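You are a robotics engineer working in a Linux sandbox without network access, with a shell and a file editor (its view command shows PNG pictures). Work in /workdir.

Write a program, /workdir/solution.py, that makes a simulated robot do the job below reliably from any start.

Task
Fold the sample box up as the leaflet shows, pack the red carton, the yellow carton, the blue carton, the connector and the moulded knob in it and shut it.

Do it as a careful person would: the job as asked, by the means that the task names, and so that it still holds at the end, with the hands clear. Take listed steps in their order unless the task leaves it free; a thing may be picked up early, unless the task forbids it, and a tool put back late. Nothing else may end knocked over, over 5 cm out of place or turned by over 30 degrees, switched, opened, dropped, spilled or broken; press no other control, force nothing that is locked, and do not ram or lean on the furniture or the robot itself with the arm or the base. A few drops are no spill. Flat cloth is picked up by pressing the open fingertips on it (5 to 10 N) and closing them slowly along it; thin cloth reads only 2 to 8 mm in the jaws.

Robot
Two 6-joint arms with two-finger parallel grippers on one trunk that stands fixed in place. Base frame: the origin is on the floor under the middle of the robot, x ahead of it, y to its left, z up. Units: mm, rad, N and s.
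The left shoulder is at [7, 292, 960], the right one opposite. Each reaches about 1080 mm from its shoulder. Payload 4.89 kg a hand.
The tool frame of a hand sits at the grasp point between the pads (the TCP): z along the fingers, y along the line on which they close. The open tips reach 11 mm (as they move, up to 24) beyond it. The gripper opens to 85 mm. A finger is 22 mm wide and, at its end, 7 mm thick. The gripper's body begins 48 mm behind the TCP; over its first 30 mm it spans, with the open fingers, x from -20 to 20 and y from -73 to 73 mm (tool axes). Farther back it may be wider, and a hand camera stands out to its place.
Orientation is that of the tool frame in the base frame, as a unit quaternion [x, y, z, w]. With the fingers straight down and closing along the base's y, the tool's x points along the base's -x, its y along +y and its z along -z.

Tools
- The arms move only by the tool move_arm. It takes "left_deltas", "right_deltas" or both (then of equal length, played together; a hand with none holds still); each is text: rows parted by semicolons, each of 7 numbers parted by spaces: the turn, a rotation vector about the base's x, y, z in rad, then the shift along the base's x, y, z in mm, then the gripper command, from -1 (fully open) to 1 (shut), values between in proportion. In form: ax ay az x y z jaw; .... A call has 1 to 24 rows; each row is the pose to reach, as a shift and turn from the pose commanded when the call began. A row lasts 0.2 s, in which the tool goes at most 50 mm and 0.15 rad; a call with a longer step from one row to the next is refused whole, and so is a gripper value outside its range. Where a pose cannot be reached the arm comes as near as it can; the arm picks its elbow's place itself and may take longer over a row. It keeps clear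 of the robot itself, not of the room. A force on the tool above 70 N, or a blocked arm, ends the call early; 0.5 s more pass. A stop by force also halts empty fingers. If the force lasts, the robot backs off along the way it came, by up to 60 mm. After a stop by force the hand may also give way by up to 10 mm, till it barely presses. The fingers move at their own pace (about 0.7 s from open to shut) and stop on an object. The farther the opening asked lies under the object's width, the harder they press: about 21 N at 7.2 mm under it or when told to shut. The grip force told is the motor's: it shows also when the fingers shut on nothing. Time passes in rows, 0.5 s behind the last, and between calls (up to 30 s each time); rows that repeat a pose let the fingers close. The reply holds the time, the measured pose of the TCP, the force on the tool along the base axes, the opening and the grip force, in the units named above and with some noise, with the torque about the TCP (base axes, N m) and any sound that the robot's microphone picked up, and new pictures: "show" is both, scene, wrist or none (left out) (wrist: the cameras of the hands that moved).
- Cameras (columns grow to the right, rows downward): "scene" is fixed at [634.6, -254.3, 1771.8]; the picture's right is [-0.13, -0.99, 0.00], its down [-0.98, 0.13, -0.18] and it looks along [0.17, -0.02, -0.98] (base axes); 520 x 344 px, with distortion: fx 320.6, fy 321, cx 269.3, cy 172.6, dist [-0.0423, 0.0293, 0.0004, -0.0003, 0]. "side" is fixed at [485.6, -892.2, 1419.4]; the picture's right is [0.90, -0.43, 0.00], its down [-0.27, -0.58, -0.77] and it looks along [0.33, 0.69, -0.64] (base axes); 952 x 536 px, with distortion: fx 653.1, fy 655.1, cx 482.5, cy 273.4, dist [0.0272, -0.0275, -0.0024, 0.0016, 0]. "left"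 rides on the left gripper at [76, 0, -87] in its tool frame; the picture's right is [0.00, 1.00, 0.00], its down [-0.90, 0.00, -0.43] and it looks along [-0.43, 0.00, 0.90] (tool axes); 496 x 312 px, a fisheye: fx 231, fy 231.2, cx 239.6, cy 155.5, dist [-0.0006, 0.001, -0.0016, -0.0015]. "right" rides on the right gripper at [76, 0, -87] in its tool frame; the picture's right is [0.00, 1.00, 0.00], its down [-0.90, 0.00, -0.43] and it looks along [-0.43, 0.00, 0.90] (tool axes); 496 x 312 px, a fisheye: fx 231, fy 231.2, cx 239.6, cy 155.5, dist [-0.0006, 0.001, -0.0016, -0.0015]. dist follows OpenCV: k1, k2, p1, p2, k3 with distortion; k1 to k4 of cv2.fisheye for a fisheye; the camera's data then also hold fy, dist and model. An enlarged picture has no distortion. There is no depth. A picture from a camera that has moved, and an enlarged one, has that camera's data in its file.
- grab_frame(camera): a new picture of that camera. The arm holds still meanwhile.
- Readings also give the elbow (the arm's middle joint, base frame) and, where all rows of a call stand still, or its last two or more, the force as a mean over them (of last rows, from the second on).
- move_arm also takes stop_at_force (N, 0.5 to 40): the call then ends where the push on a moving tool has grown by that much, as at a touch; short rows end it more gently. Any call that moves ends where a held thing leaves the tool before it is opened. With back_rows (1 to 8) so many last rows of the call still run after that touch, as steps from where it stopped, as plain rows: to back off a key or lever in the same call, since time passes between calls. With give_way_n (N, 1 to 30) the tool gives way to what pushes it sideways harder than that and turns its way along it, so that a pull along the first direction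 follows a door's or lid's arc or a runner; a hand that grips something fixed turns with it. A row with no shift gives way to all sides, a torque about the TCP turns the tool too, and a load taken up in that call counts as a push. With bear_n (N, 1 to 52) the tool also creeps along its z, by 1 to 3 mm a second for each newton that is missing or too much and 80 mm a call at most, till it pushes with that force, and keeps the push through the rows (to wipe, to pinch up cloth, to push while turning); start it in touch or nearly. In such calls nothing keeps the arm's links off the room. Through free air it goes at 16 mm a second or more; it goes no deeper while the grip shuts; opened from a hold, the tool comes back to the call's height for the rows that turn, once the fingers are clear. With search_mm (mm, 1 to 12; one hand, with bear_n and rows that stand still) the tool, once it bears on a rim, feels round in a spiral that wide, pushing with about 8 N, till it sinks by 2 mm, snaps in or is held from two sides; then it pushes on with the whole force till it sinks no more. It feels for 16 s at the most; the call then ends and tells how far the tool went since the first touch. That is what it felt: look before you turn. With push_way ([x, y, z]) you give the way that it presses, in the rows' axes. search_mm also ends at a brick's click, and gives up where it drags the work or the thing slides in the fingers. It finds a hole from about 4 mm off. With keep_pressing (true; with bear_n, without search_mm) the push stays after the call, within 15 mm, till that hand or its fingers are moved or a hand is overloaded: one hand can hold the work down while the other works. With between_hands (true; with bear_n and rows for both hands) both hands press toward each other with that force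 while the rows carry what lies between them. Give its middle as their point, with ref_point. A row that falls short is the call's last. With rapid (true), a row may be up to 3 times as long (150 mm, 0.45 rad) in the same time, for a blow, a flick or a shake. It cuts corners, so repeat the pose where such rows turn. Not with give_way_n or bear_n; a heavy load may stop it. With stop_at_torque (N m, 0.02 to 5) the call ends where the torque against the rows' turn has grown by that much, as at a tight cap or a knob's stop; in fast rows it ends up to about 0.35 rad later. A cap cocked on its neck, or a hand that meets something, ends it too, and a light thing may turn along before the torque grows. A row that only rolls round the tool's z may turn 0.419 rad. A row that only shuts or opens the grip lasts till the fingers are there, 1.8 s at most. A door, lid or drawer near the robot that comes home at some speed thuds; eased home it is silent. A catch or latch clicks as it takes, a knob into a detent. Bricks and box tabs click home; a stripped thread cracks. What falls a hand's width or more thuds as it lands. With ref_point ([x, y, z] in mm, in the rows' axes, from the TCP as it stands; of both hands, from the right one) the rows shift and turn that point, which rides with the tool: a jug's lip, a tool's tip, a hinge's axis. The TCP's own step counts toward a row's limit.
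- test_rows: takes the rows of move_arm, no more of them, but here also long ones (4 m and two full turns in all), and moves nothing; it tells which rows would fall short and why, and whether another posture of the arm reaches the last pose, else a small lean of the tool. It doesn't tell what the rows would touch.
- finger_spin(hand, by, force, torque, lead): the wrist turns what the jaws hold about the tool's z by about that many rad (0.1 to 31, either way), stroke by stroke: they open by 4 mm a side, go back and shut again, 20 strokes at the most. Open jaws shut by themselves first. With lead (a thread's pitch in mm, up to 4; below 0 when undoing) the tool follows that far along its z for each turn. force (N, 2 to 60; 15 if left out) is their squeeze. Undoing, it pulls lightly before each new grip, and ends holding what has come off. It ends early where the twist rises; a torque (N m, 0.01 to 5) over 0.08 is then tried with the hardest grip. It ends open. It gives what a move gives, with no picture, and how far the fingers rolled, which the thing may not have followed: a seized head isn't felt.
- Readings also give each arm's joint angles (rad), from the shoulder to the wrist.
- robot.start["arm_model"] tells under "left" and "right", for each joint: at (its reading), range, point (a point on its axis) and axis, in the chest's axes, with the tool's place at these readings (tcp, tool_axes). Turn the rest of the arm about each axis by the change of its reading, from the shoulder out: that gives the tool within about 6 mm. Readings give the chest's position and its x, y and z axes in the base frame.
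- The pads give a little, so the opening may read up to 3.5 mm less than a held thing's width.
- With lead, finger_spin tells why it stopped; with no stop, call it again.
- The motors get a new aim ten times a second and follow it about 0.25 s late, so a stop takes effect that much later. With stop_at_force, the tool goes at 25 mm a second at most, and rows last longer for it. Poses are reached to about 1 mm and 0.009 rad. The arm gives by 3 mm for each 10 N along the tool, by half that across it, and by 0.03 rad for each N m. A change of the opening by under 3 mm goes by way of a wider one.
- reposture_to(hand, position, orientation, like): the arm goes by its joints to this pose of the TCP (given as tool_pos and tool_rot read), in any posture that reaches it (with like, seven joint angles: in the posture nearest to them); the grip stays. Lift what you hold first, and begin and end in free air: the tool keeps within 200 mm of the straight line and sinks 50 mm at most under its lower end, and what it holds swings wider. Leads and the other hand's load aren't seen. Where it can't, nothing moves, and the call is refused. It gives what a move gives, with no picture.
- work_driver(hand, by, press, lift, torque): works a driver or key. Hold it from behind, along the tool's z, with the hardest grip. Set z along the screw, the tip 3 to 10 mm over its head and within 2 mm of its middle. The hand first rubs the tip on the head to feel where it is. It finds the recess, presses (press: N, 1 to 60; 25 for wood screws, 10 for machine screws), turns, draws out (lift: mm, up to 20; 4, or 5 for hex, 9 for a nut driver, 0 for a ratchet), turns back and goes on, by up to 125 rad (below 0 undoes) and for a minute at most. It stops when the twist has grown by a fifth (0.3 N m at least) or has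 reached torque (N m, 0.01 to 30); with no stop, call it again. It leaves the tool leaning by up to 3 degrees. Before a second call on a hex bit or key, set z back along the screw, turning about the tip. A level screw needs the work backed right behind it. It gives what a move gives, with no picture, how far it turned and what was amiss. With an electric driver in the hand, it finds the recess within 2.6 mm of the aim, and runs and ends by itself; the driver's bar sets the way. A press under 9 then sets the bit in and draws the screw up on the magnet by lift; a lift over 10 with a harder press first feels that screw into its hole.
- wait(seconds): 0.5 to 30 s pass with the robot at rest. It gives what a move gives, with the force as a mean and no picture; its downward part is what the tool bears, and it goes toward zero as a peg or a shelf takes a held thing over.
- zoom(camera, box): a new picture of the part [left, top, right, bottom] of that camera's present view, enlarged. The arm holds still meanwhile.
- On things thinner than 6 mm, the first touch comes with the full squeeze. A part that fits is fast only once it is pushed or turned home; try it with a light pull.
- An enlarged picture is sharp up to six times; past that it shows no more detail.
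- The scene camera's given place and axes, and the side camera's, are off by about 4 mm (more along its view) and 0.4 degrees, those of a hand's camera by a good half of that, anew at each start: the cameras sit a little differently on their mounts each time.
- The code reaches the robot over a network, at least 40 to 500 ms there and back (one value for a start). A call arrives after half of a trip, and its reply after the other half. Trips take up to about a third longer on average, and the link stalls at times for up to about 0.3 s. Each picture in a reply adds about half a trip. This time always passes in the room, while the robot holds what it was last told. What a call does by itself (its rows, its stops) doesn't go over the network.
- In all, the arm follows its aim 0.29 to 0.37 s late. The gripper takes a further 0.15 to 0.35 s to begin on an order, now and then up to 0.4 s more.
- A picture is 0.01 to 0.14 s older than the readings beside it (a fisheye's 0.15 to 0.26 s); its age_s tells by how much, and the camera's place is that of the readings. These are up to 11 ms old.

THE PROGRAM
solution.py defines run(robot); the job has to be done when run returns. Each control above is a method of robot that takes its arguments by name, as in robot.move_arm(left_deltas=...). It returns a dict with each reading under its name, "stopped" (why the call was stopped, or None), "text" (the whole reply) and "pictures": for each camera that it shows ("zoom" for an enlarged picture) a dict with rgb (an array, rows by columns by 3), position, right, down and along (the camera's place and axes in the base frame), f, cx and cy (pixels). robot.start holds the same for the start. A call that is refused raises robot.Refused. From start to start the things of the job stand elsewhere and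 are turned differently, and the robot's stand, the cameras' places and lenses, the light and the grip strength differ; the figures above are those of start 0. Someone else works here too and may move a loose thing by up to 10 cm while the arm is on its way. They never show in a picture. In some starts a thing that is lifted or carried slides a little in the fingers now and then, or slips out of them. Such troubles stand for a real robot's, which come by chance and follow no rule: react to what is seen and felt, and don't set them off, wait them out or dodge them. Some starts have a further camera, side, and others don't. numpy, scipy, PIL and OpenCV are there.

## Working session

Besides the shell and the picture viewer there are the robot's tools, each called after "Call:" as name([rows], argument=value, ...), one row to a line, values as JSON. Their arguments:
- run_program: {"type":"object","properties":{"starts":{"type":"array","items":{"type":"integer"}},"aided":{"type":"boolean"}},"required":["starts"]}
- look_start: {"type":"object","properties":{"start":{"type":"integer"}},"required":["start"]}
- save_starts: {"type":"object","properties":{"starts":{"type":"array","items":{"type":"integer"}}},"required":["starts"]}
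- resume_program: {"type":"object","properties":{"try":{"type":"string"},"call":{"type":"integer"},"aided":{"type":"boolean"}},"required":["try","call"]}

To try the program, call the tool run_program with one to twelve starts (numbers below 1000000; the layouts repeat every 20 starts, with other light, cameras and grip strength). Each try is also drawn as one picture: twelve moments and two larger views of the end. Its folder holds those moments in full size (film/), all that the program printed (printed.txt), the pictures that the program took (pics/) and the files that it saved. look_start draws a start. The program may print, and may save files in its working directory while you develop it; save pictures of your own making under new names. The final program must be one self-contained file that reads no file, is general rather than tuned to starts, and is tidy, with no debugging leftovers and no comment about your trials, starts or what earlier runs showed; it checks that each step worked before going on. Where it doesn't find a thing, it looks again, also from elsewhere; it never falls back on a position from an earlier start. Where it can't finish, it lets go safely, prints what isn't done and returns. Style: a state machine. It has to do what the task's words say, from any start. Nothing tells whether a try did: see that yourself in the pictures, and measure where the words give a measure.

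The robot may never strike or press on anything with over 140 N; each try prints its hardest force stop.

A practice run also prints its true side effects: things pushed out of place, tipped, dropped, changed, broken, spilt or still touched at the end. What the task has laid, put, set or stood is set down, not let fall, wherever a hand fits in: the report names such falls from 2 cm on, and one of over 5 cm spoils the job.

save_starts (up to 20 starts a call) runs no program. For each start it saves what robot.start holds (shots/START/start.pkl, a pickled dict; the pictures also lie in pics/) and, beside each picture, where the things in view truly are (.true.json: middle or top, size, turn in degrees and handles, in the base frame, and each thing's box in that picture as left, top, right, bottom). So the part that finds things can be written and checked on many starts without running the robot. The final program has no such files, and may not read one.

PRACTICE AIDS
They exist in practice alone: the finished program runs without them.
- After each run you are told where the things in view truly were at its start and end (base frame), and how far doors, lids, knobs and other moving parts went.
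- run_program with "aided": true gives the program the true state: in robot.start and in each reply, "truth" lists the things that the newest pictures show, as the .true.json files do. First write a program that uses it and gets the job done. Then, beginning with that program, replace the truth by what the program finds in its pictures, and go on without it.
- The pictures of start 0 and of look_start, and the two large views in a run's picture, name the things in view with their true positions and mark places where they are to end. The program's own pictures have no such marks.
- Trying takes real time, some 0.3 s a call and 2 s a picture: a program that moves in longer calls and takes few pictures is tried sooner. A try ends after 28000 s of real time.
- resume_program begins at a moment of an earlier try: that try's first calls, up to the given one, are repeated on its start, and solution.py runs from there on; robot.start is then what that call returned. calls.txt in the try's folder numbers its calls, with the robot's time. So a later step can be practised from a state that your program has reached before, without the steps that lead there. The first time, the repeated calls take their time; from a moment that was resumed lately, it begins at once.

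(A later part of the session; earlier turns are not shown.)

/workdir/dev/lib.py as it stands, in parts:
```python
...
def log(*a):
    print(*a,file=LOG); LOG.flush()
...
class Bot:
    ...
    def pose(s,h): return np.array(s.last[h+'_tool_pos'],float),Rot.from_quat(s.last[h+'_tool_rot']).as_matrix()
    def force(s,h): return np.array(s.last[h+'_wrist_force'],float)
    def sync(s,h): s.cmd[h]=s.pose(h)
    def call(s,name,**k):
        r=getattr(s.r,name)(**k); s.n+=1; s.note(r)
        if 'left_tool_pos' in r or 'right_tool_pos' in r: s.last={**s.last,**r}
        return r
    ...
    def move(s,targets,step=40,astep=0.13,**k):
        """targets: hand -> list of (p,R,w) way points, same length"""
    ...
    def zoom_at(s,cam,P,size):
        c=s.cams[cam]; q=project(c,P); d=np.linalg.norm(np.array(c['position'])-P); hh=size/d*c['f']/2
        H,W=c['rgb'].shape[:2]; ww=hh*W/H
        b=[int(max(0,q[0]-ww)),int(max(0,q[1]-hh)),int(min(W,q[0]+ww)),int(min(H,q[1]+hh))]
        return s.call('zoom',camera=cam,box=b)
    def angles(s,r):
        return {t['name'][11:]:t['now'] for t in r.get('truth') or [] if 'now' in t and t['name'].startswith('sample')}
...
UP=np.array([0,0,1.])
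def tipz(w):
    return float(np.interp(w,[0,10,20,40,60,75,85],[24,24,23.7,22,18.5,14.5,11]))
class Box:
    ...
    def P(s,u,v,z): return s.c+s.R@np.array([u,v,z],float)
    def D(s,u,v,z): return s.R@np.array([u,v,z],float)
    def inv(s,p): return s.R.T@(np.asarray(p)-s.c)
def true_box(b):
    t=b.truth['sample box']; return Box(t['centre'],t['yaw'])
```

```bash
cd /workdir; ls; ls dev; cat dev/lib.py
```

```text
dev
mk.sh
pics
runs
shots
solution.py
start0
summ.py
e1.py
e2.py
e3.py
e4.py
e5.py
e6.py
e7.py
geo.py
grip_view.py
lib.py
rect.py
table.py
import numpy as np, json, cv2, pickle
from scipy.spatial.transform import Rotation as Rot
np.set_printoptions(precision=1,suppress=True,linewidth=200)
LOG=open('log.txt','w')
def log(*a):
    print(*a,file=LOG); LOG.flush()
def unit(v):
    v=np.asarray(v,float); return v/np.linalg.norm(v)
def rot(axis,deg): return Rot.from_rotvec(unit(axis)*np.radians(deg)).as_matrix()
def frame(z,x):
    z=unit(z); x=np.asarray(x,float); x=unit(x-z*(x@z)); return np.stack([x,np.cross(z,x),z],1)
def jaw(w): return float(np.clip(1-2*w/85,-1,1))
class Bot:
    def __init__(s,robot):
        s.r=robot; s.last=robot.start; s.cmd={}; s.w={}; s.n=0; s.truth={}
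        for h in('left','right'):
            s.sync(h); s.w[h]=85. if robot.start[h+'_gripper_width']>80 else (0 if robot.start[h+'_gripper_width']<3 else robot.start[h+'_gripper_width'])
        s.note(robot.start)
    def note(s,r):
        for t in r.get('truth') or []: s.truth[t['name']]=t
    def pose(s,h): return np.array(s.last[h+'_tool_pos'],float),Rot.from_quat(s.last[h+'_tool_rot']).as_matrix()
    def force(s,h): return np.array(s.last[h+'_wrist_force'],float)
    def sync(s,h): s.cmd[h]=s.pose(h)
    def call(s,name,**k):
        r=getattr(s.r,name)(**k); s.n+=1; s.note(r)
        if 'left_tool_pos' in r or 'right_tool_pos' in r: s.last={**s.last,**r}
        return r
    def rows(s,paths,**k):
        a={}
        for h,P in paths.items():
            p0,R0=s.cmd[h]; out=[]
            for p,R,w in P:
                out.append(' '.join('%.5f'%x for x in [*Rot.from_matrix(R@R0.T).as_rotvec(),*(p-p0),jaw(w)]))
            a[h+'_deltas']='; '.join(out)
        r=s.call('move_arm',**a,**k)
        for h,P in paths.items():
            s.cmd[h]=(np.array(P[-1][0]),P[-1][1]); s.w[h]=P[-1][2]
            if r['stopped'] or 'bear_n' in k: s.sync(h)
        extra=[l for l in r['text'].split('\n') if not l.startswith(('t:','left_','right_','chest','left joints','right joints','stopped in'))]
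        log(s.n,'t',r['t'],*[f"{h} p{s.pose(h)[0]} err{s.pose(h)[0]-P[-1][0]} F{s.force(h)} w{s.last[h+'_gripper_width']}" for h,P in paths.items()],(r['stopped'] or '')[:70],*extra)
        return r
    def move(s,targets,step=40,astep=0.13,**k):
        """targets: hand -> list of (p,R,w) way points, same length"""
        cur={h:(*s.cmd[h],s.w[h]) for h in targets}; P={h:[] for h in targets}
        for i in range(len(next(iter(targets.values())))):
            n=1; nxt={}
            for h,T in targets.items():
                p,R,w=T[i]; p=cur[h][0] if p is None else np.asarray(p,float); R=cur[h][1] if R is None else R; w=cur[h][2] if w is None else w
                nxt[h]=(p,R,w)
                n=max(n,int(np.ceil(np.linalg.norm(p-cur[h][0])/step)),int(np.ceil(Rot.from_matrix(R@cur[h][1].T).magnitude()/astep)))
            for h in targets:
                p0,R0,w0=cur[h];p,R,w=nxt[h];rv=Rot.from_matrix(R@R0.T).as_rotvec()
                for j in range(1,n+1): P[h].append((p0+(p-p0)*j/n,Rot.from_rotvec(rv*j/n).as_matrix()@R0,w0+(w-w0)*j/n))
            cur=nxt
        N=len(next(iter(P.values())))
        for a in range(0,N,24):
            r=s.rows({h:Q[a:a+24] for h,Q in P.items()},**k)
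            if r['stopped']: break
        return r
    def go(s,h,p=None,R=None,w=None,**k): return s.move({h:[(p,R,w)]},**k)
    def zoom_at(s,cam,P,size):
        c=s.cams[cam]; q=project(c,P); d=np.linalg.norm(np.array(c['position'])-P); hh=size/d*c['f']/2
        H,W=c['rgb'].shape[:2]; ww=hh*W/H
        b=[int(max(0,q[0]-ww)),int(max(0,q[1]-hh)),int(min(W,q[0]+ww)),int(min(H,q[1]+hh))]
        return s.call('zoom',camera=cam,box=b)
    def angles(s,r):
        return {t['name'][11:]:t['now'] for t in r.get('truth') or [] if 'now' in t and t['name'].startswith('sample')}
def project(cam,P):
    d=np.asarray(P,float)-np.array(cam['position'])
    x=d@np.array(cam['right']);y=d@np.array(cam['down']);z=d@np.array(cam['along'])
    a=x/z;b=y/z
    m=cam.get('model')
    if m=='fisheye':
        r=np.hypot(x,y);th=np.arctan2(r,z);k=cam['dist']
        td=th*(1+k[0]*th**2+k[1]*th**4+k[2]*th**6+k[3]*th**8)
        a=td*x/np.maximum(r,1e-9);b=td*y/np.maximum(r,1e-9)
    elif m=='radial':
        k=cam['dist'];r2=a*a+b*b;g=1+k[0]*r2+k[1]*r2**2+k[4]*r2**3
        a,b=a*g+2*k[2]*a*b+k[3]*(r2+2*a*a),b*g+k[2]*(r2+2*b*b)+2*k[3]*a*b
    return np.stack([cam['f']*a+cam['cx'],cam.get('fy',cam['f'])*b+cam['cy']],-1)
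UP=np.array([0,0,1.])
def tipz(w):
    return float(np.interp(w,[0,10,20,40,60,75,85],[24,24,23.7,22,18.5,14.5,11]))
class Box:
    def __init__(s,c,yaw):
        a=np.radians(yaw); s.R=np.array([[np.cos(a),-np.sin(a),0],[np.sin(a),np.cos(a),0],[0,0,1]]); s.c=np.array([c[0],c[1],740.])
    def P(s,u,v,z): return s.c+s.R@np.array([u,v,z],float)
    def D(s,u,v,z): return s.R@np.array([u,v,z],float)
    def inv(s,p): return s.R.T@(np.asarray(p)-s.c)
def true_box(b):
    t=b.truth['sample box']; return Box(t['centre'],t['yaw'])
```

```bash
cd /workdir; cat dev/e6.py; echo ------; cat dev/e7.py; cat mk.sh; cat dev/rect.py
```

```text
def run(robot):
    b=Bot(robot); b.cams=robot.start['pictures']
    B=true_box(b)
    t=np.radians(35)
    RL=frame(B.D(np.sin(t),0,-np.cos(t)),B.D(0,-1,0))
    s6=np.radians(3); R=frame(B.D(-np.sin(s6),0,-np.cos(s6)),B.D(0,-1,0)); off=np.array([0,42.5*np.sign(R[:,1]@B.D(1,0,0)),11.])
    du=0
    T=lambda u,z: B.P(u+du,0,z)-R@off
    pl=B.P(-55,0,3)-RL[:,2]*24
    b.move({'left':[(pl+UP*120,RL,0),(pl+UP*8,RL,0)],'right':[(T(134,150),R,85),(T(134,8),R,85)]})
    b.move({'left':[(None,None,None)]*8},bear_n=35,keep_pressing=True,push_way=[0,0,-1])
    def ang(): return b.angles(b.last).get('right side',-99)
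    def st(): return '%5.1f(%4.1f %4.1f u%.1f z%4.1f)'%(ang(),*(B.R.T@b.force('right'))[[0,2]],*B.inv(b.pose('right')[0]+R@off)[[0,2]])
    def rad(th,pre):
        th=np.radians(th); return T(86.5+(41.5-pre)*np.cos(th),0.5+(41.5-pre)*np.sin(th))
    for trial in range(3):
        du=B.inv(b.truth['sample box']['centre'])[0]
        b.move({'right':[(T(134,20),R,85),(T(134,3),R,85)]}); b.go('right',T(134,-2.5),step=3)
        b.go('right',T(122,-2),step=3); out=[st()]
        b.move({'right':[(rad(a,7),None,None) for a in (0,4,8,12,16,20,24,28,32,36,40)]}); out.append(st())
        b.move({'right':[(T(135,20),None,None),(T(140,60),None,None)]}); out.append(st())
        log('##',*out)
        if ang()>10: break
    else: return
    R=frame(-UP,B.D(1,0,0)); off=np.array([-11,0,24.]); du=B.inv(b.truth['sample box']['centre'])[0]
    b.move({'right':[(T(140,60),R,0),(T(135,3),R,0)]})
    def at(th):
        r=30; th=np.radians(th); u=86.5+r*np.cos(th)+1.5*np.sin(th); z=1.5+r*np.sin(th)-1.5*np.cos(th)
        if th<np.pi/2: u=86.5+41.5*np.cos(th)+1.5*np.sin(th); z=max(2,41.5*np.sin(th)-11)
        return T(u,z)
    cur=10
    def to(th):
        nonlocal cur
        b.move({'right':[(at(a),None,None) for a in np.linspace(cur,th,int(abs(th-cur)/10)+2)]}); cur=th
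    for th,sec in ((90,0),(110,0),(130,0),(130,3),(130,10),(150,0),(170,0),(170,5)):
        to(th)
        if sec: b.call('wait',seconds=sec)
        a=st()
        if ang()<50: log('## fail',a); return
        to(max(30,th-95)); log('##',th,sec,a,'free',st())
    b.zoom_at('side',B.P(60,0,20),260)
    b.call('wait',seconds=8); log('## 8s',st())
    b.move({'right':[(b.cmd['right'][0]+UP*50,None,None),(T(30,80),None,None),(T(30,25),None,None)]})
    b.go('right',T(86.5-1.5-22+10,25),step=8); a=st(); b.go('right',T(30,25)); log('## back',a,st())
    b.go('right',T(86.5-1.5-22+25,25),step=8); a=st(); b.go('right',T(30,25)); log('## back',a,st())
------
def pinch_pose(I,out,lean,w,cam):
    """I: world point of the inner pad's inner bottom edge; lean>0: outer finger higher"""
    l=np.radians(lean); y=out*np.cos(l)+UP*np.sin(l); z=-UP*np.cos(l)+out*np.sin(l)
    R=np.stack([np.cross(cam*y,z),cam*y,z],1)
    return I+y*w/2-z*tipz(w)+UP*7*max(0,np.sin(l)),R
def run(robot):
    b=Bot(robot); b.cams=robot.start['pictures']; h='right'
    B=true_box(b)
    # drag
    R=frame(-UP,B.D(0,-1,0)); p=B.P(0,0,3+tipz(60))
    b.move({h:[(p+UP*100,R,60),(p+UP*3,R,60)]}); b.go(h,p-UP*4,step=4)
    R2=rot(UP,6)@R; p2=p+np.array([-70,0,0])
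    b.go(h,p2-UP*4,R2,step=15); b.go(h,p2+UP*50)
    log('## drag',B.c,b.truth['sample box'])
    def fold(name,hu,hv,ou,ov,L,top,P1,P2):
        B=true_box(b); H=B.P(hu,hv,0); out=B.D(ou,ov,0)
        cam=1 if np.cross(out,-UP)[0]-0.3*np.cross(out,-UP)[1]<0 else -1
        def st():
            p,R=b.pose(h); w=b.last[h+'_gripper_width']; y=R[:,1]*cam; t=p+R[:,2]*tipz(w); B2=true_box(b)
            f=lambda q:'(%.1f %.1f)'%((q-H)@out,q[2]-740)
            return '%s ang %s w%.1f g%.0f F(%.0f %.0f) I%s O%s box%s'%(name,b.angles(b.last).get(name),w,b.last[h+'_grip_force'],b.force(h)@out,b.force(h)[2],f(t-y*w/2),f(t+y*w/2),B.inv(B2.c)[:2].round())
        def K(ai,z,lean,w,wc=None): return (*pinch_pose(H+out*ai+UP*z,out,lean,w,cam),w if wc is None else wc)
        ai=-10; w0=L+18; d=P1*0.3+0.8
        b.move({h:[K(ai,70,-2.5,w0),K(ai,8,-2.5,w0)]})
        b.move({h:[K(ai,3-d,-2.5,w0)]*2},step=4); log('##',st())
        w1=L+10
        b.rows({h:[K(ai,3-d,-2.5,w1,w1-7)]*3}); log('##',st())
        for A in ((4,8,12,16),(20,25,30,35,40)):
            rows=[]
            for th in A:
                t=np.radians(th); e=np.array([L*np.cos(t)-ai,L*np.sin(t)-3]); 
                rows.append(K(ai,3-d,np.degrees(np.arctan2(e[1],e[0]))+1,np.hypot(*e),w1-7 if th<18 else w1-11))
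            b.rows({h:rows}); log('##',st())
        ai=-min(L+6,78-L); w0=L+6-ai; d=P2*0.3+0.8
        b.rows({h:[K(-10,3,25,w1+12)]*3})
        b.move({h:[K(-14,12,20,w1+20),K(ai,12,0,w0),K(ai,6,0,w0)]}); log('## free',st())
        b.move({h:[K(ai,3-d,0,w0)]*2},step=4); log('##',st())
        s=9; path=[]
        for th in np.arange(12,top+0.1,0.5):
            t=np.radians(th)
            at=lambda r:np.array([r*np.cos(t)+1.5*np.sin(t)-ai,1.5+r*np.sin(t)-1.5*np.cos(t)-3])
            e=at(L); D=np.hypot(*e); lean=max(0,np.degrees(np.arctan2(e[1],e[0])-np.arcsin(s/D))); w=e@[np.cos(np.radians(lean)),np.sin(np.radians(lean))]
            if th>90+lean or th>125: e=at(L-s); lean=np.degrees(np.arctan2(e[1],e[0])); w=np.hypot(*e)
            path.append((lean,w))
        rows=[]; wc=w0; ll=0
        for i,(lean,w) in enumerate(path):
            step=wc-w>=3.6 and (w-path[-1][1]>=3.2 or i==len(path)-1)
            if step or abs(lean-ll)>2.5 or i==len(path)-1:
                if step: wc=w
                rows.append(K(ai,3-d,lean,wc)); ll=lean
        log('## rows',len(rows))
        n=(len(rows)+2)//3
        for a in range(0,len(rows),n): b.rows({h:rows[a:a+n]}); log('##',st())
        b.call('wait',seconds=4); log('## held',st())
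        b.zoom_at('side',H+UP*30,230)
        b.move({h:[K(ai,3,ll,wc),K(ai,6,30,50),K(ai,25,25,60),K(ai,70,0,60)]}); log('## free',st())
    fold('right lid wing',81.8,180,1,0,33,165,25,18)
    fold('tuck flap',0,225,0,1,33,165,25,18)
    log('##',[n for n in b.truth])
    fold('right side',86.5,0,1,0,41.5,130,25,18)
    b.zoom_at('side',true_box(b).P(0,80,20),330)
#!/bin/bash
cd /workdir; cat "$@" > solution.py; python3 -c "import ast;ast.parse(open('solution.py').read())"
import json,numpy as np,cv2,sys
def load(p):
    j=json.load(open(p+'.json')); j['rgb']=cv2.imread(p+'.png')[:,:,::-1]; return j
def project(cam,P):
    d=np.asarray(P,float)-np.array(cam['position'])
    x=d@np.array(cam['right']);y=d@np.array(cam['down']);z=d@np.array(cam['along'])
    a=x/z;b=y/z
    m=cam.get('model')
    if m=='fisheye':
        r=np.hypot(x,y);th=np.arctan2(r,z);k=cam['dist']
        td=th*(1+k[0]*th**2+k[1]*th**4+k[2]*th**6+k[3]*th**8)
        a=td*x/np.maximum(r,1e-9);b=td*y/np.maximum(r,1e-9)
    elif m=='radial':
        k=cam['dist'];r2=a*a+b*b;g=1+k[0]*r2+k[1]*r2**2+k[4]*r2**3
        a,b=a*g+2*k[2]*a*b+k[3]*(r2+2*a*a),b*g+k[2]*(r2+2*b*b)+2*k[3]*a*b
    return np.stack([cam['f']*a+cam['cx'],cam.get('fy',cam['f'])*b+cam['cy']],-1)
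def rectify(cam,c,yaw,z,ur,vr,s):
    u=np.arange(ur[0],ur[1],1/s);v=np.arange(vr[1],vr[0],-1/s)
    U,V=np.meshgrid(u,v);a=np.radians(yaw)
    P=np.stack([c[0]+U*np.cos(a)-V*np.sin(a),c[1]+U*np.sin(a)+V*np.cos(a),z+0*U],-1)
    q=project(cam,P).astype(np.float32)
    return cv2.remap(np.ascontiguousarray(cam['rgb']),q[...,0],q[...,1],cv2.INTER_CUBIC)
if __name__=='__main__':
    cam=load('runs/002_start0/pics/010_zoom')
    im=rectify(cam,(735,-280),-48,743,(-150,150),(-160,250),3.5).copy()
    s=3.5
    for u in range(-150,151,10):
        x=int((u+150)*s); cv2.line(im,(x,0),(x,8 if u%50 else 20),(255,0,0)); 
        if u%50==0: cv2.putText(im,str(u),(x,30),0,0.5,(255,0,0))
    for v in range(-160,251,10):
        y=int((250-v)*s); cv2.line(im,(0,y),(8 if v%50 else 20,y),(255,0,0)); 
        if v%50==0: cv2.putText(im,str(v),(22,y),0,0.5,(255,0,0))
    cv2.imwrite('pics/rect0.png',im[:,:,::-1])
```

View /workdir/start0/pics/000_side.png

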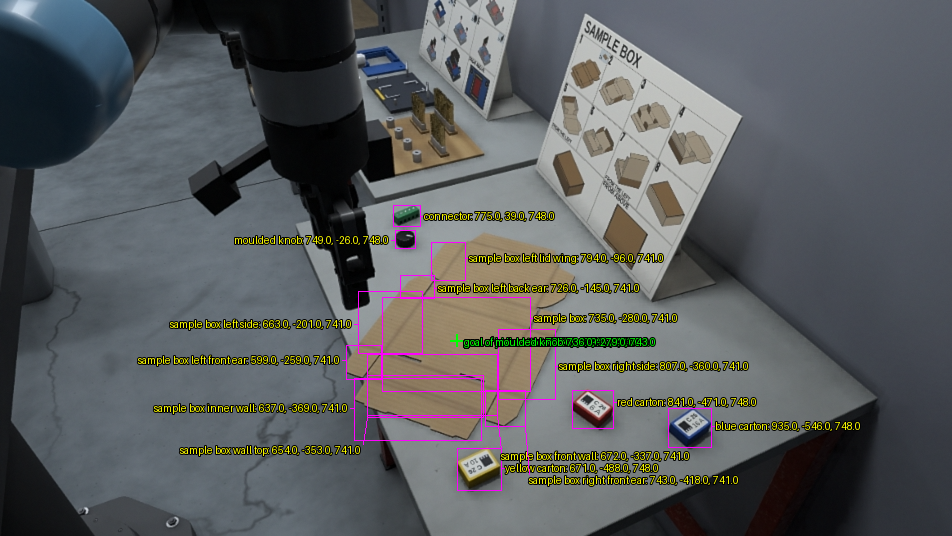

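```bash
cd /workdir; ls pics; ls runs; d=$(ls -d runs/*|tail -1); cat $d/log.txt; ls $d $d/pics; cat shots/0/*.true.json 2>/dev/null | head -80; ls shots/0 shots/0/pics
```

```text
grip.png
rect0.png
scenes0.png
scenes1.png
tables.png
002_start0
003_start0
004_start8
005_start8
006_start8
007_start8
008_start8
009_start8
010_start8
011_start8
012_start8
013_start8
014_start8
015_start8
1 t 3.4 right p[ 743.7 -182.5  763.5] err[-0.3  1.5 -1. ] F[ 0.1  0.3 -0.2] w60.4 
2 t 4.7 right p[ 744.2 -182.9  761.3] err[0.2 1.1 3.8] F[-3.3  0.2  8.9] w60.8 
3 t 6.6 right p[ 676.6 -183.7  761.4] err[2.6 0.3 3.9] F[3.8 1.  9.4] w61.5 
4 t 7.9 right p[ 674.2 -184.4  811.1] err[ 0.2 -0.4 -0.4] F[-0.5  0.6 -1. ] w60.2 
## drag [ 744. -184.  740.] {'name': 'sample box', 'centre': [687.0, -184.0, 741.0], 'size': [173.0, 128.0, 3.0], 'yaw': -90.0, 'tilt': 0, 'foot_top_z': [740.0, 743.0]}
5 t 10.3 right p[ 866.3 -283.   766.4] err[-0.7 -0.8 -0.5] F[-0.5  0.2 -0.1] w50.8 
6 t 12.2 right p[ 866.7 -282.3  762. ] err[-0.3 -0.1  8.4] F[-6.2 -2.6 14.3] w52.1 
## right lid wing ang 0.0 w52.1 g4 F(3 14) I(-10.4 3.2) O(41.7 1.0) box[0. 0.]
7 t 13.6 right p[ 868.1 -280.2  764.1] err[ 1.1 -2.   8.9] F[-2.9 -4.4 16.9] w38.5 
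## right lid wing ang 0.6 w38.5 g13 F(4 17) I(-5.9 2.9) O(32.6 1.1) box[0. 0.]
8 t 15.2 right p[ 868.6 -274.5  768.3] err[ 1.6 -1.4  7.7] F[-0.6 -5.4 12.7] w37.2 
## right lid wing ang 15.0 w37.2 g8 F(5 13) I(-6.2 3.4) O(30.5 9.2) box[-1.  0.]
9 t 16.6 right p[ 868.8 -268.6  769.2] err[ 1.8 -5.8  2.4] F[-1.  -0.4  1.4] w31.6 stopped in row 4 (right hand): the held thing left the tool; the comma
## right lid wing ang 2.0 w31.6 g0 F(0 1) I(-6.9 3.3) O(23.7 11.1) box[-3.  0.]
runs/015_start8:
calls.txt
film
film.png
log.txt
pics
printed.txt
solution.py

runs/015_start8/pics:
000_left.json
000_left.png
000_right.json
000_right.png
000_scene.json
000_scene.png
000_side.json
000_side.png
shots/0:
pics
start.pkl

shots/0/pics:
000_left.json
000_left.png
000_left.true.json
000_right.json
000_right.png
000_right.true.json
000_scene.json
000_scene.png
000_scene.true.json
000_side.json
000_side.png
000_side.true.json
```

```bash
cd /workdir; python3 - <<'E'
s=open('dev/lib.py').read()
s=s.replace("if r['stopped'] or 'bear_n' in k: s.sync(h)","if r['stopped'] or ('bear_n' in k and not s.nosync): s.sync(h)").replace("s.n=0; s.truth={}","s.n=0; s.truth={}; s.nosync=False")
open('dev/lib.py','w').write(s)
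E
cat > dev/e8.py <<'E'
def pinch_pose(I,out,lean,w,cam):
    l=np.radians(lean); y=out*np.cos(l)+UP*np.sin(l); z=-UP*np.cos(l)+out*np.sin(l)
    R=np.stack([np.cross(cam*y,z),cam*y,z],1)
    return I+y*w/2-z*tipz(w)+UP*7*max(0,np.sin(l)),R
def run(robot):
    import time
    t00=time.time()
    b=Bot(robot); b.cams=robot.start['pictures']; h='right'; b.nosync=True
    B=true_box(b); f=b.cams['scene']['f']; log('## f',f,time.time())
    def fold(name,hu,hv,ou,ov,L,top,P,lean0,under,ai):
        B=true_box(b); H=B.P(hu,hv,0); out=B.D(ou,ov,0)
        cam=1 if np.cross(out,-UP)[0]-0.3*np.cross(out,-UP)[1]<0 else -1
        def ang(): return b.angles(b.last).get(name,-99)
        def st(tag):
            p,R=b.pose(h); w=b.last[h+'_gripper_width']; y=R[:,1]*cam; t=p+R[:,2]*tipz(w); B2=true_box(b); H2=B2.P(hu,hv,0)
            f=lambda q:'(%.1f %.1f)'%((q-H2)@out,q[2]-740)
            log('##',tag,'ang %s w%.1f g%.0f F(%.0f %.0f) T%.2f I%s O%s box%s'%(ang(),w,b.last[h+'_grip_force'],b.force(h)@out,b.force(h)[2],np.array(b.last[h+'_torque'])@np.cross(out,UP),f(t-y*w/2),f(t+y*w/2),B.inv(B2.c)[:2].round()),(b.last['stopped'] or '')[:60])
        def K(z,lean,w,wc=None): return (*pinch_pose(H+out*ai+UP*z,out,lean,w,cam),w if wc is None else wc)
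        log('##',name,P,lean0,under,ai)
        w0=L+5-ai; bear=dict(bear_n=P,push_way=[0,0,-1],keep_pressing=True)
        l0=-np.degrees(lean0/(w0+3))
        b.move({h:[K(60,l0,w0),K(7,l0,w0)]})
        b.rows({h:[K(3,l0,w0)]*6},**bear); st('press')
        w1=L-ai
        b.rows({h:[K(3,l0,w1,w1-under)]*4},**bear); st('squeeze')
        def arc(A,s,wc):
            rows=[]
            for th in A:
                t=np.radians(th); e=np.array([L*np.cos(t)-ai,L*np.sin(t)-3]); D=np.hypot(*e); w=np.sqrt(D*D-s*s)
                if wc-(w-under)>=3.3: wc=w-under
                rows.append(K(3,np.degrees(np.arctan2(e[1],e[0])-np.arcsin(s/D)),w,wc))
            return rows
        r=b.rows({h:arc((3,7,12,17,22),0,w1-under)},**bear); st('22')
        if not r['stopped']: r=b.rows({h:arc((28,34,40),0,b.w[h])},**bear); st('40')
        b.move({h:[K(3,18,w0-3,w0),K(3,18,w0),K(3,0,w0)]},**bear); st('free')
        if ang()>6:
            b.rows({h:[K(3,0,w1-1,w1-1-under)]*3},**bear); st('squeeze2')
            r=b.rows({h:arc((22,30,38,46,53,60,66,72),6,b.w[h])},**bear); st('72')
            lam=30; l=np.radians(lam); t=np.radians(top); n=np.array([np.sin(t),-np.cos(t)])
            I=np.array([ai,3+7*np.sin(l)-1.5]); wf=(1.5-I@n)/(np.array([np.cos(l),np.sin(l)])@n)
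            ws=np.linspace(b.w[h],wf,int((b.w[h]-wf)/3.6)+1)[1:]
            b.rows({h:[K(3,lam,w) for w in ws]+[K(3,lam,wf)]*2},**bear); st('top wf%.1f'%wf)
            b.call('wait',seconds=4); st('held')
            b.move({h:[K(3,lam,wf),K(3,lam,50),K(3,lam,55),K(25,lam,60)]}); st('open')
        b.move({h:[K(80,0,60)]}); st('free'); log('## off',b.pose(h)[0]-b.cmd[h][0]); b.sync(h)
    k=int(f*10)%3
    V=[(35,3.0,6),(45,3.7,7),(35,2.2,8)]
    fold('right side',86.5,0,1,0,41.5,130,*V[k],-36)
    fold('left side',-86.5,0,-1,0,41.5,130,*V[(k+1)%3],-36)
    fold('right lid wing',81.8,180,1,0,33,165,*V[(k+2)%3],-39)
    log('##',[n for n in b.truth],time.time()-t00)
    b.zoom_at('scene',true_box(b).P(0,80,20),330)
E
./mk.sh dev/lib.py dev/e8.py
```

```text
(no output)
```

Call:
run_program(starts=[8,28,48], aided=true)

```text
start 8: the program ran to its end; ended at 46 s after 22 calls; force stops 1, the hardest at 73 N; side effects: sb box lid is still touched; sb box right dust is still touched; picture: runs/016_start8/film.png
truly, at the start (base frame, mm): sample box middle [744.0, -184.0, 741.0], turned -94.0 degrees; red carton middle [942.0, -517.0, 748.0], turned -93.0 degrees; sample box inside top [745.0, -184.0, 743.0], turned -94.0 degrees; yellow carton middle [650.0, -349.0, 748.0], turned -66.0 degrees; blue carton middle [853.0, -366.0, 748.0], turned -17.0 degrees; connector middle [943.0, -33.0, 748.0], turned 4.0 degrees; moulded knob middle [761.0, 34.0, 748.0], turned 83.0 degrees; sample box left front ear middle [665.0, -71.0, 741.0], turned to -0.0 degrees (shut 90.0, open 0.0); sample box right front ear middle [650.0, -285.0, 741.0], turned to -0.0 degrees (shut 90.0, open 0.0); sample box left side middle [752.0, -77.0, 741.0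], turned to 0.0 degrees (shut 90.0, open 0.0); sample box inner wall middle [612.0, -175.0, 741.0], turned to 0.0 degrees (shut 90.0, open 0.0); sample box wall top middle [635.0, -176.0, 741.0], turned to -0.0 degrees (shut 90.0, open 0.0); sample box right side middle [736.0, -291.0, 741.0], turned to 0.0 degrees (shut 90.0, open 0.0); sample box front wall middle [659.0, -178.0, 741.0], turned to -0.0 degrees (shut 90.0, open 0.0); sample box right back ear middle [820.0, -297.0, 741.0], turned to 0.0 degrees (shut 90.0, open 0.0); sample box left back ear middle [835.0, -84.0, 741.0], turned to 0.0 degrees (shut 90.0, open 0.0)
truly, at the end (base frame, mm): sample box middle [753.0, -193.0, 742.0], turned -95.0 degrees; red carton middle [942.0, -517.0, 748.0], turned -93.0 degrees; sample box inside top [754.0, -193.0, 743.0], turned -95.0 degrees; yellow carton middle [650.0, -349.0, 748.0], turned -66.0 degrees; blue carton middle [853.0, -366.0, 748.0], turned -17.0 degrees; connector middle [943.0, -33.0, 748.0], turned 4.0 degrees; moulded knob middle [761.0, 34.0, 748.0], turned 83.0 degrees; sample box right lid wing middle [910.0, -304.0, 741.0], turned to 0.0 degrees (shut 90.0, open 0.0); sample box lid middle [916.0, -207.0, 741.0], turned to 0.1 degrees (shut 90.0, open 0.0); sample box lid flap middle [991.0, -214.0, 742.0], turned to 0.3 degrees (shut 90.0, open 0.0); sample box right back ear middle [827.0, -307.0, 742.0], turned to 0.9 degrees (shut 90.0, open 0.0); sample box back wall middle [837.0, -200.0, 742.0], turned to -0.1 degrees (shut 90.0, open 0.0); sample box left lid wing middle [927.0, -111.0, 742.0], turned to 0.1 degrees (shut 90.0, open 0.0); sample box right side middle [743.0, -300.0, 742.0], turned to 0.3 degrees (shut 90.0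, open 0.0); sample box left back ear middle [845.0, -94.0, 742.0], turned to 1.1 degrees (shut 90.0, open 0.0); box leaflet middle [1129.0, -148.0, 887.0], turned -89.0 degrees
truly, parts that move: sample box left front ear turns from 90 (shut) to 0 (open) degrees: -0 at the start, -0 to 1.2 on the way, 1.2 at the end; sample box right front ear turns from 90 (shut) to 0 (open) degrees: -0 at the start, -0 to 0.5 on the way, 0.5 at the end; sample box left side turns from 90 (shut) to 0 (open) degrees: 0 at the start, 0 to 0.6 on the way, 0.1 at the end; sample box inner wall turns from 90 (shut) to 0 (open) degrees: 0 at the start, 0 to 0 on the way, -0 at the end; sample box wall top turns from 90 (shut) to 0 (open) degrees: -0 at the start, -0 to -0 on the way, -0 at the end; sample box right side turns from 90 (shut) to 0 (open) degrees: 0 at the start, 0 to 0.3 on the way, 0.3 at the end; sample box front wall turns from 90 (shut) to 0 (open) degrees: -0 at the start, -0 to 0.5 on the way, 0.3 at the end; sample box right back ear turns from 90 (shut) to 0 (open) degrees: 0 at the start, 0 to 1.2 on the way, 0.9 at the end

start 28: the program ran to its end; ended at 48 s after 22 calls; force stops 0; side effects: none; picture: runs/016_start28/film.png
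truly, at the start (base frame, mm): sample box middle [744.0, -184.0, 741.0], turned -94.0 degrees; red carton middle [942.0, -517.0, 748.0], turned -93.0 degrees; sample box inside top [745.0, -184.0, 743.0], turned -94.0 degrees; yellow carton middle [650.0, -349.0, 748.0], turned -66.0 degrees; blue carton middle [853.0, -366.0, 748.0], turned -17.0 degrees; connector middle [943.0, -33.0, 748.0], turned 5.0 degrees; moulded knob middle [761.0, 34.0, 748.0], turned 83.0 degrees; sample box left front ear middle [665.0, -71.0, 741.0], turned to -0.0 degrees (shut 90.0, open 0.0); sample box right front ear middle [650.0, -284.0, 741.0], turned to -0.0 degrees (shut 90.0, open 0.0); sample box left side middle [752.0, -77.0, 741.0], turned to 0.0 degrees (shut 90.0, open 0.0); sample box inner wall middle [612.0, -174.0, 741.0], turned to 0.0 degrees (shut 90.0, open 0.0); sample box wall top middle [635.0, -176.0, 741.0], turned to -0.0 degrees (shut 90.0, open 0.0); sample box front wall middle [659.0, -178.0, 741.0], turned to -0.0 degrees (shut 90.0, open 0.0); sample box right side middle [736.0, -291.0, 741.0], turned to 0.0 degrees (shut 90.0, open 0.0); sample box left back ear middle [835.0, -84.0, 741.0], turned to 0.0 degrees (shut 90.0, open 0.0); black thumb nut middle [812.0, 314.0, 754.0], turned -180.0 degrees
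truly, at the end (base frame, mm): sample box middle [746.0, -180.0, 742.0], turned -93.0 degrees; red carton middle [942.0, -517.0, 748.0], turned -93.0 degrees; sample box inside top [748.0, -180.0, 743.0], turned -93.0 degrees; yellow carton middle [650.0, -349.0, 748.0], turned -66.0 degrees; blue carton middle [853.0, -366.0, 748.0], turned -17.0 degrees; connector middle [943.0, -33.0, 748.0], turned 5.0 degrees; moulded knob middle [761.0, 34.0, 748.0], turned 83.0 degrees; sample box right lid wing middle [907.0, -287.0, 742.0], turned to 0.7 degrees (shut 90.0, open 0.0); sample box lid middle [910.0, -190.0, 742.0], turned to 0.0 degrees (shut 90.0, open 0.0); sample box right back ear middle [824.0, -292.0, 742.0], turned to 0.1 degrees (shut 90.0, open 0.0); sample box lid flap middle [985.0, -195.0, 742.0], turned to 0.3 degrees (shut 90.0, open 0.0); sample box back wall middle [831.0, -185.0, 742.0], turned to -0.0 degrees (shut 90.0, open 0.0); sample box right side middle [740.0, -287.0, 742.0], turned to 1.3 degrees (shut 90.0, open 0.0); sample box left lid wing middle [919.0, -93.0, 742.0], turned to 0.2 degrees (shut 90.0, open 0.0); sample box left back ear middle [837.0, -79.0, 742.0], turned to 1.1 degrees (shut 90.0, open 0.0); box leaflet middle [1129.0, -148.0, 887.0], turned -89.0 degrees
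truly, parts that move: sample box left front ear turns from 90 (shut) to 0 (open) degrees: -0 at the start, -0 to 0.7 on the way, 0.7 at the end; sample box right front ear turns from 90 (shut) to 0 (open) degrees: -0 at the start, -0 to 0.7 on the way, 0.7 at the end; sample box left side turns from 90 (shut) to 0 (open) degrees: 0 at the start, 0 to 0.3 on the way, 0 at the end; sample box inner wall turns from 90 (shut) to 0 (open) degrees: 0 at the start, 0 to 0 on the way, -0 at the end; sample box wall top turns from 90 (shut) to 0 (open) degrees: -0 at the start, -0.1 to -0 on the way, -0.1 at the end; sample box front wall turns from 90 (shut) to 0 (open) degrees: -0 at the start, -0 to 0.5 on the way, 0.2 at the end; sample box right side turns from 90 (shut) to 0 (open) degrees: 0 at the start, 0 to 11.1 on the way, 1.3 at the end; sample box left back ear turns from 90 (shut) to 0 (open) degrees: 0 at the start, 0 to 1.4 on the way, 1.1 at the end

start 48: the program ran to its end; ended at 45 s after 22 calls; force stops 0; side effects: none; picture: runs/016_start48/film.png
truly, at the start (base frame, mm): sample box middle [744.0, -184.0, 741.0], turned -94.0 degrees; red carton middle [942.0, -517.0, 748.0], turned -93.0 degrees; sample box inside top [745.0, -184.0, 743.0], turned -94.0 degrees; yellow carton middle [650.0, -349.0, 748.0], turned -66.0 degrees; blue carton middle [853.0, -366.0, 748.0], turned -17.0 degrees; connector middle [943.0, -33.0, 748.0], turned 5.0 degrees; moulded knob middle [761.0, 34.0, 748.0], turned 83.0 degrees; sample box right front ear middle [650.0, -284.0, 741.0], turned to -0.0 degrees (shut 90.0, open 0.0); sample box inner wall middle [612.0, -174.0, 741.0], turned to 0.0 degrees (shut 90.0, open 0.0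); sample box right side middle [736.0, -291.0, 741.0], turned to 0.0 degrees (shut 90.0, open 0.0); sample box wall top middle [635.0, -176.0, 741.0], turned to -0.0 degrees (shut 90.0, open 0.0); sample box front wall middle [659.0, -178.0, 741.0], turned to -0.0 degrees (shut 90.0, open 0.0); sample box right back ear middle [820.0, -297.0, 741.0], turned to 0.0 degrees (shut 90.0, open 0.0); sample box left front ear middle [665.0, -71.0, 741.0], turned to -0.0 degrees (shut 90.0, open 0.0); sample box back wall middle [828.0, -190.0, 741.0], turned to -0.0 degrees (shut 90.0, open 0.0); sample box left side middle [752.0, -77.0, 741.0], turned to 0.0 degrees (shut 90.0, open 0.0)
truly, at the end (base frame, mm): sample box middle [746.0, -191.0, 742.0], turned -93.0 degrees; red carton middle [942.0, -517.0, 748.0], turned -93.0 degrees; sample box inside top [748.0, -192.0, 743.0], turned -93.0 degrees; yellow carton middle [650.0, -349.0, 748.0], turned -66.0 degrees; blue carton middle [853.0, -366.0, 748.0], turned -17.0 degrees; connector middle [943.0, -33.0, 748.0], turned 5.0 degrees; moulded knob middle [761.0, 34.0, 748.0], turned 83.0 degrees; sample box right lid wing middle [907.0, -298.0, 742.0], turned to 0.0 degrees (shut 90.0, open 0.0); sample box lid middle [910.0, -201.0, 741.0], turned to 0.0 degrees (shut 90.0, open 0.0); sample box right back ear middle [824.0, -303.0, 744.0], turned to 0.2 degrees (shut 90.0, open 0.0); sample box lid flap middle [985.0, -205.0, 742.0], turned to 0.5 degrees (shut 90.0, open 0.0); sample box back wall middle [831.0, -196.0, 742.0], turned to -0.0 degrees (shut 90.0, open 0.0); sample box left lid wing middle [918.0, -104.0, 742.0], turned to 0.3 degrees (shut 90.0, open 0.0); sample box right side middle [740.0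, -298.0, 744.0], turned to 7.8 degrees (shut 90.0, open 0.0); sample box left back ear middle [836.0, -90.0, 743.0], turned to 1.0 degrees (shut 90.0, open 0.0); box leaflet middle [1129.0, -148.0, 887.0], turned -89.0 degrees
truly, parts that move: sample box right front ear turns from 90 (shut) to 0 (open) degrees: -0 at the start, -0 to 0.3 on the way, 0.3 at the end; sample box inner wall turns from 90 (shut) to 0 (open) degrees: 0 at the start, 0 to 0 on the way, -0 at the end; sample box right side turns from 90 (shut) to 0 (open) degrees: 0 at the start, 0 to 28.7 on the way, 7.8 at the end; sample box wall top turns from 90 (shut) to 0 (open) degrees: -0 at the start, -0 to -0 on the way, -0 at the end; sample box front wall turns from 90 (shut) to 0 (open) degrees: -0 at the start, -0 to 0.5 on the way, 0.5 at the end; sample box right back ear turns from 90 (shut) to 0 (open) degrees: 0 at the start, 0 to 0.3 on the way, 0.2 at the end; sample box left front ear turns from 90 (shut) to 0 (open) degrees: -0 at the start, -0 to 1.4 on the way, 1.2 at the end; sample box back wall turns from 90 (shut) to 0 (open) degrees: -0 at the start, -0.1 to 0.3 on the way, -0 at the end
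```

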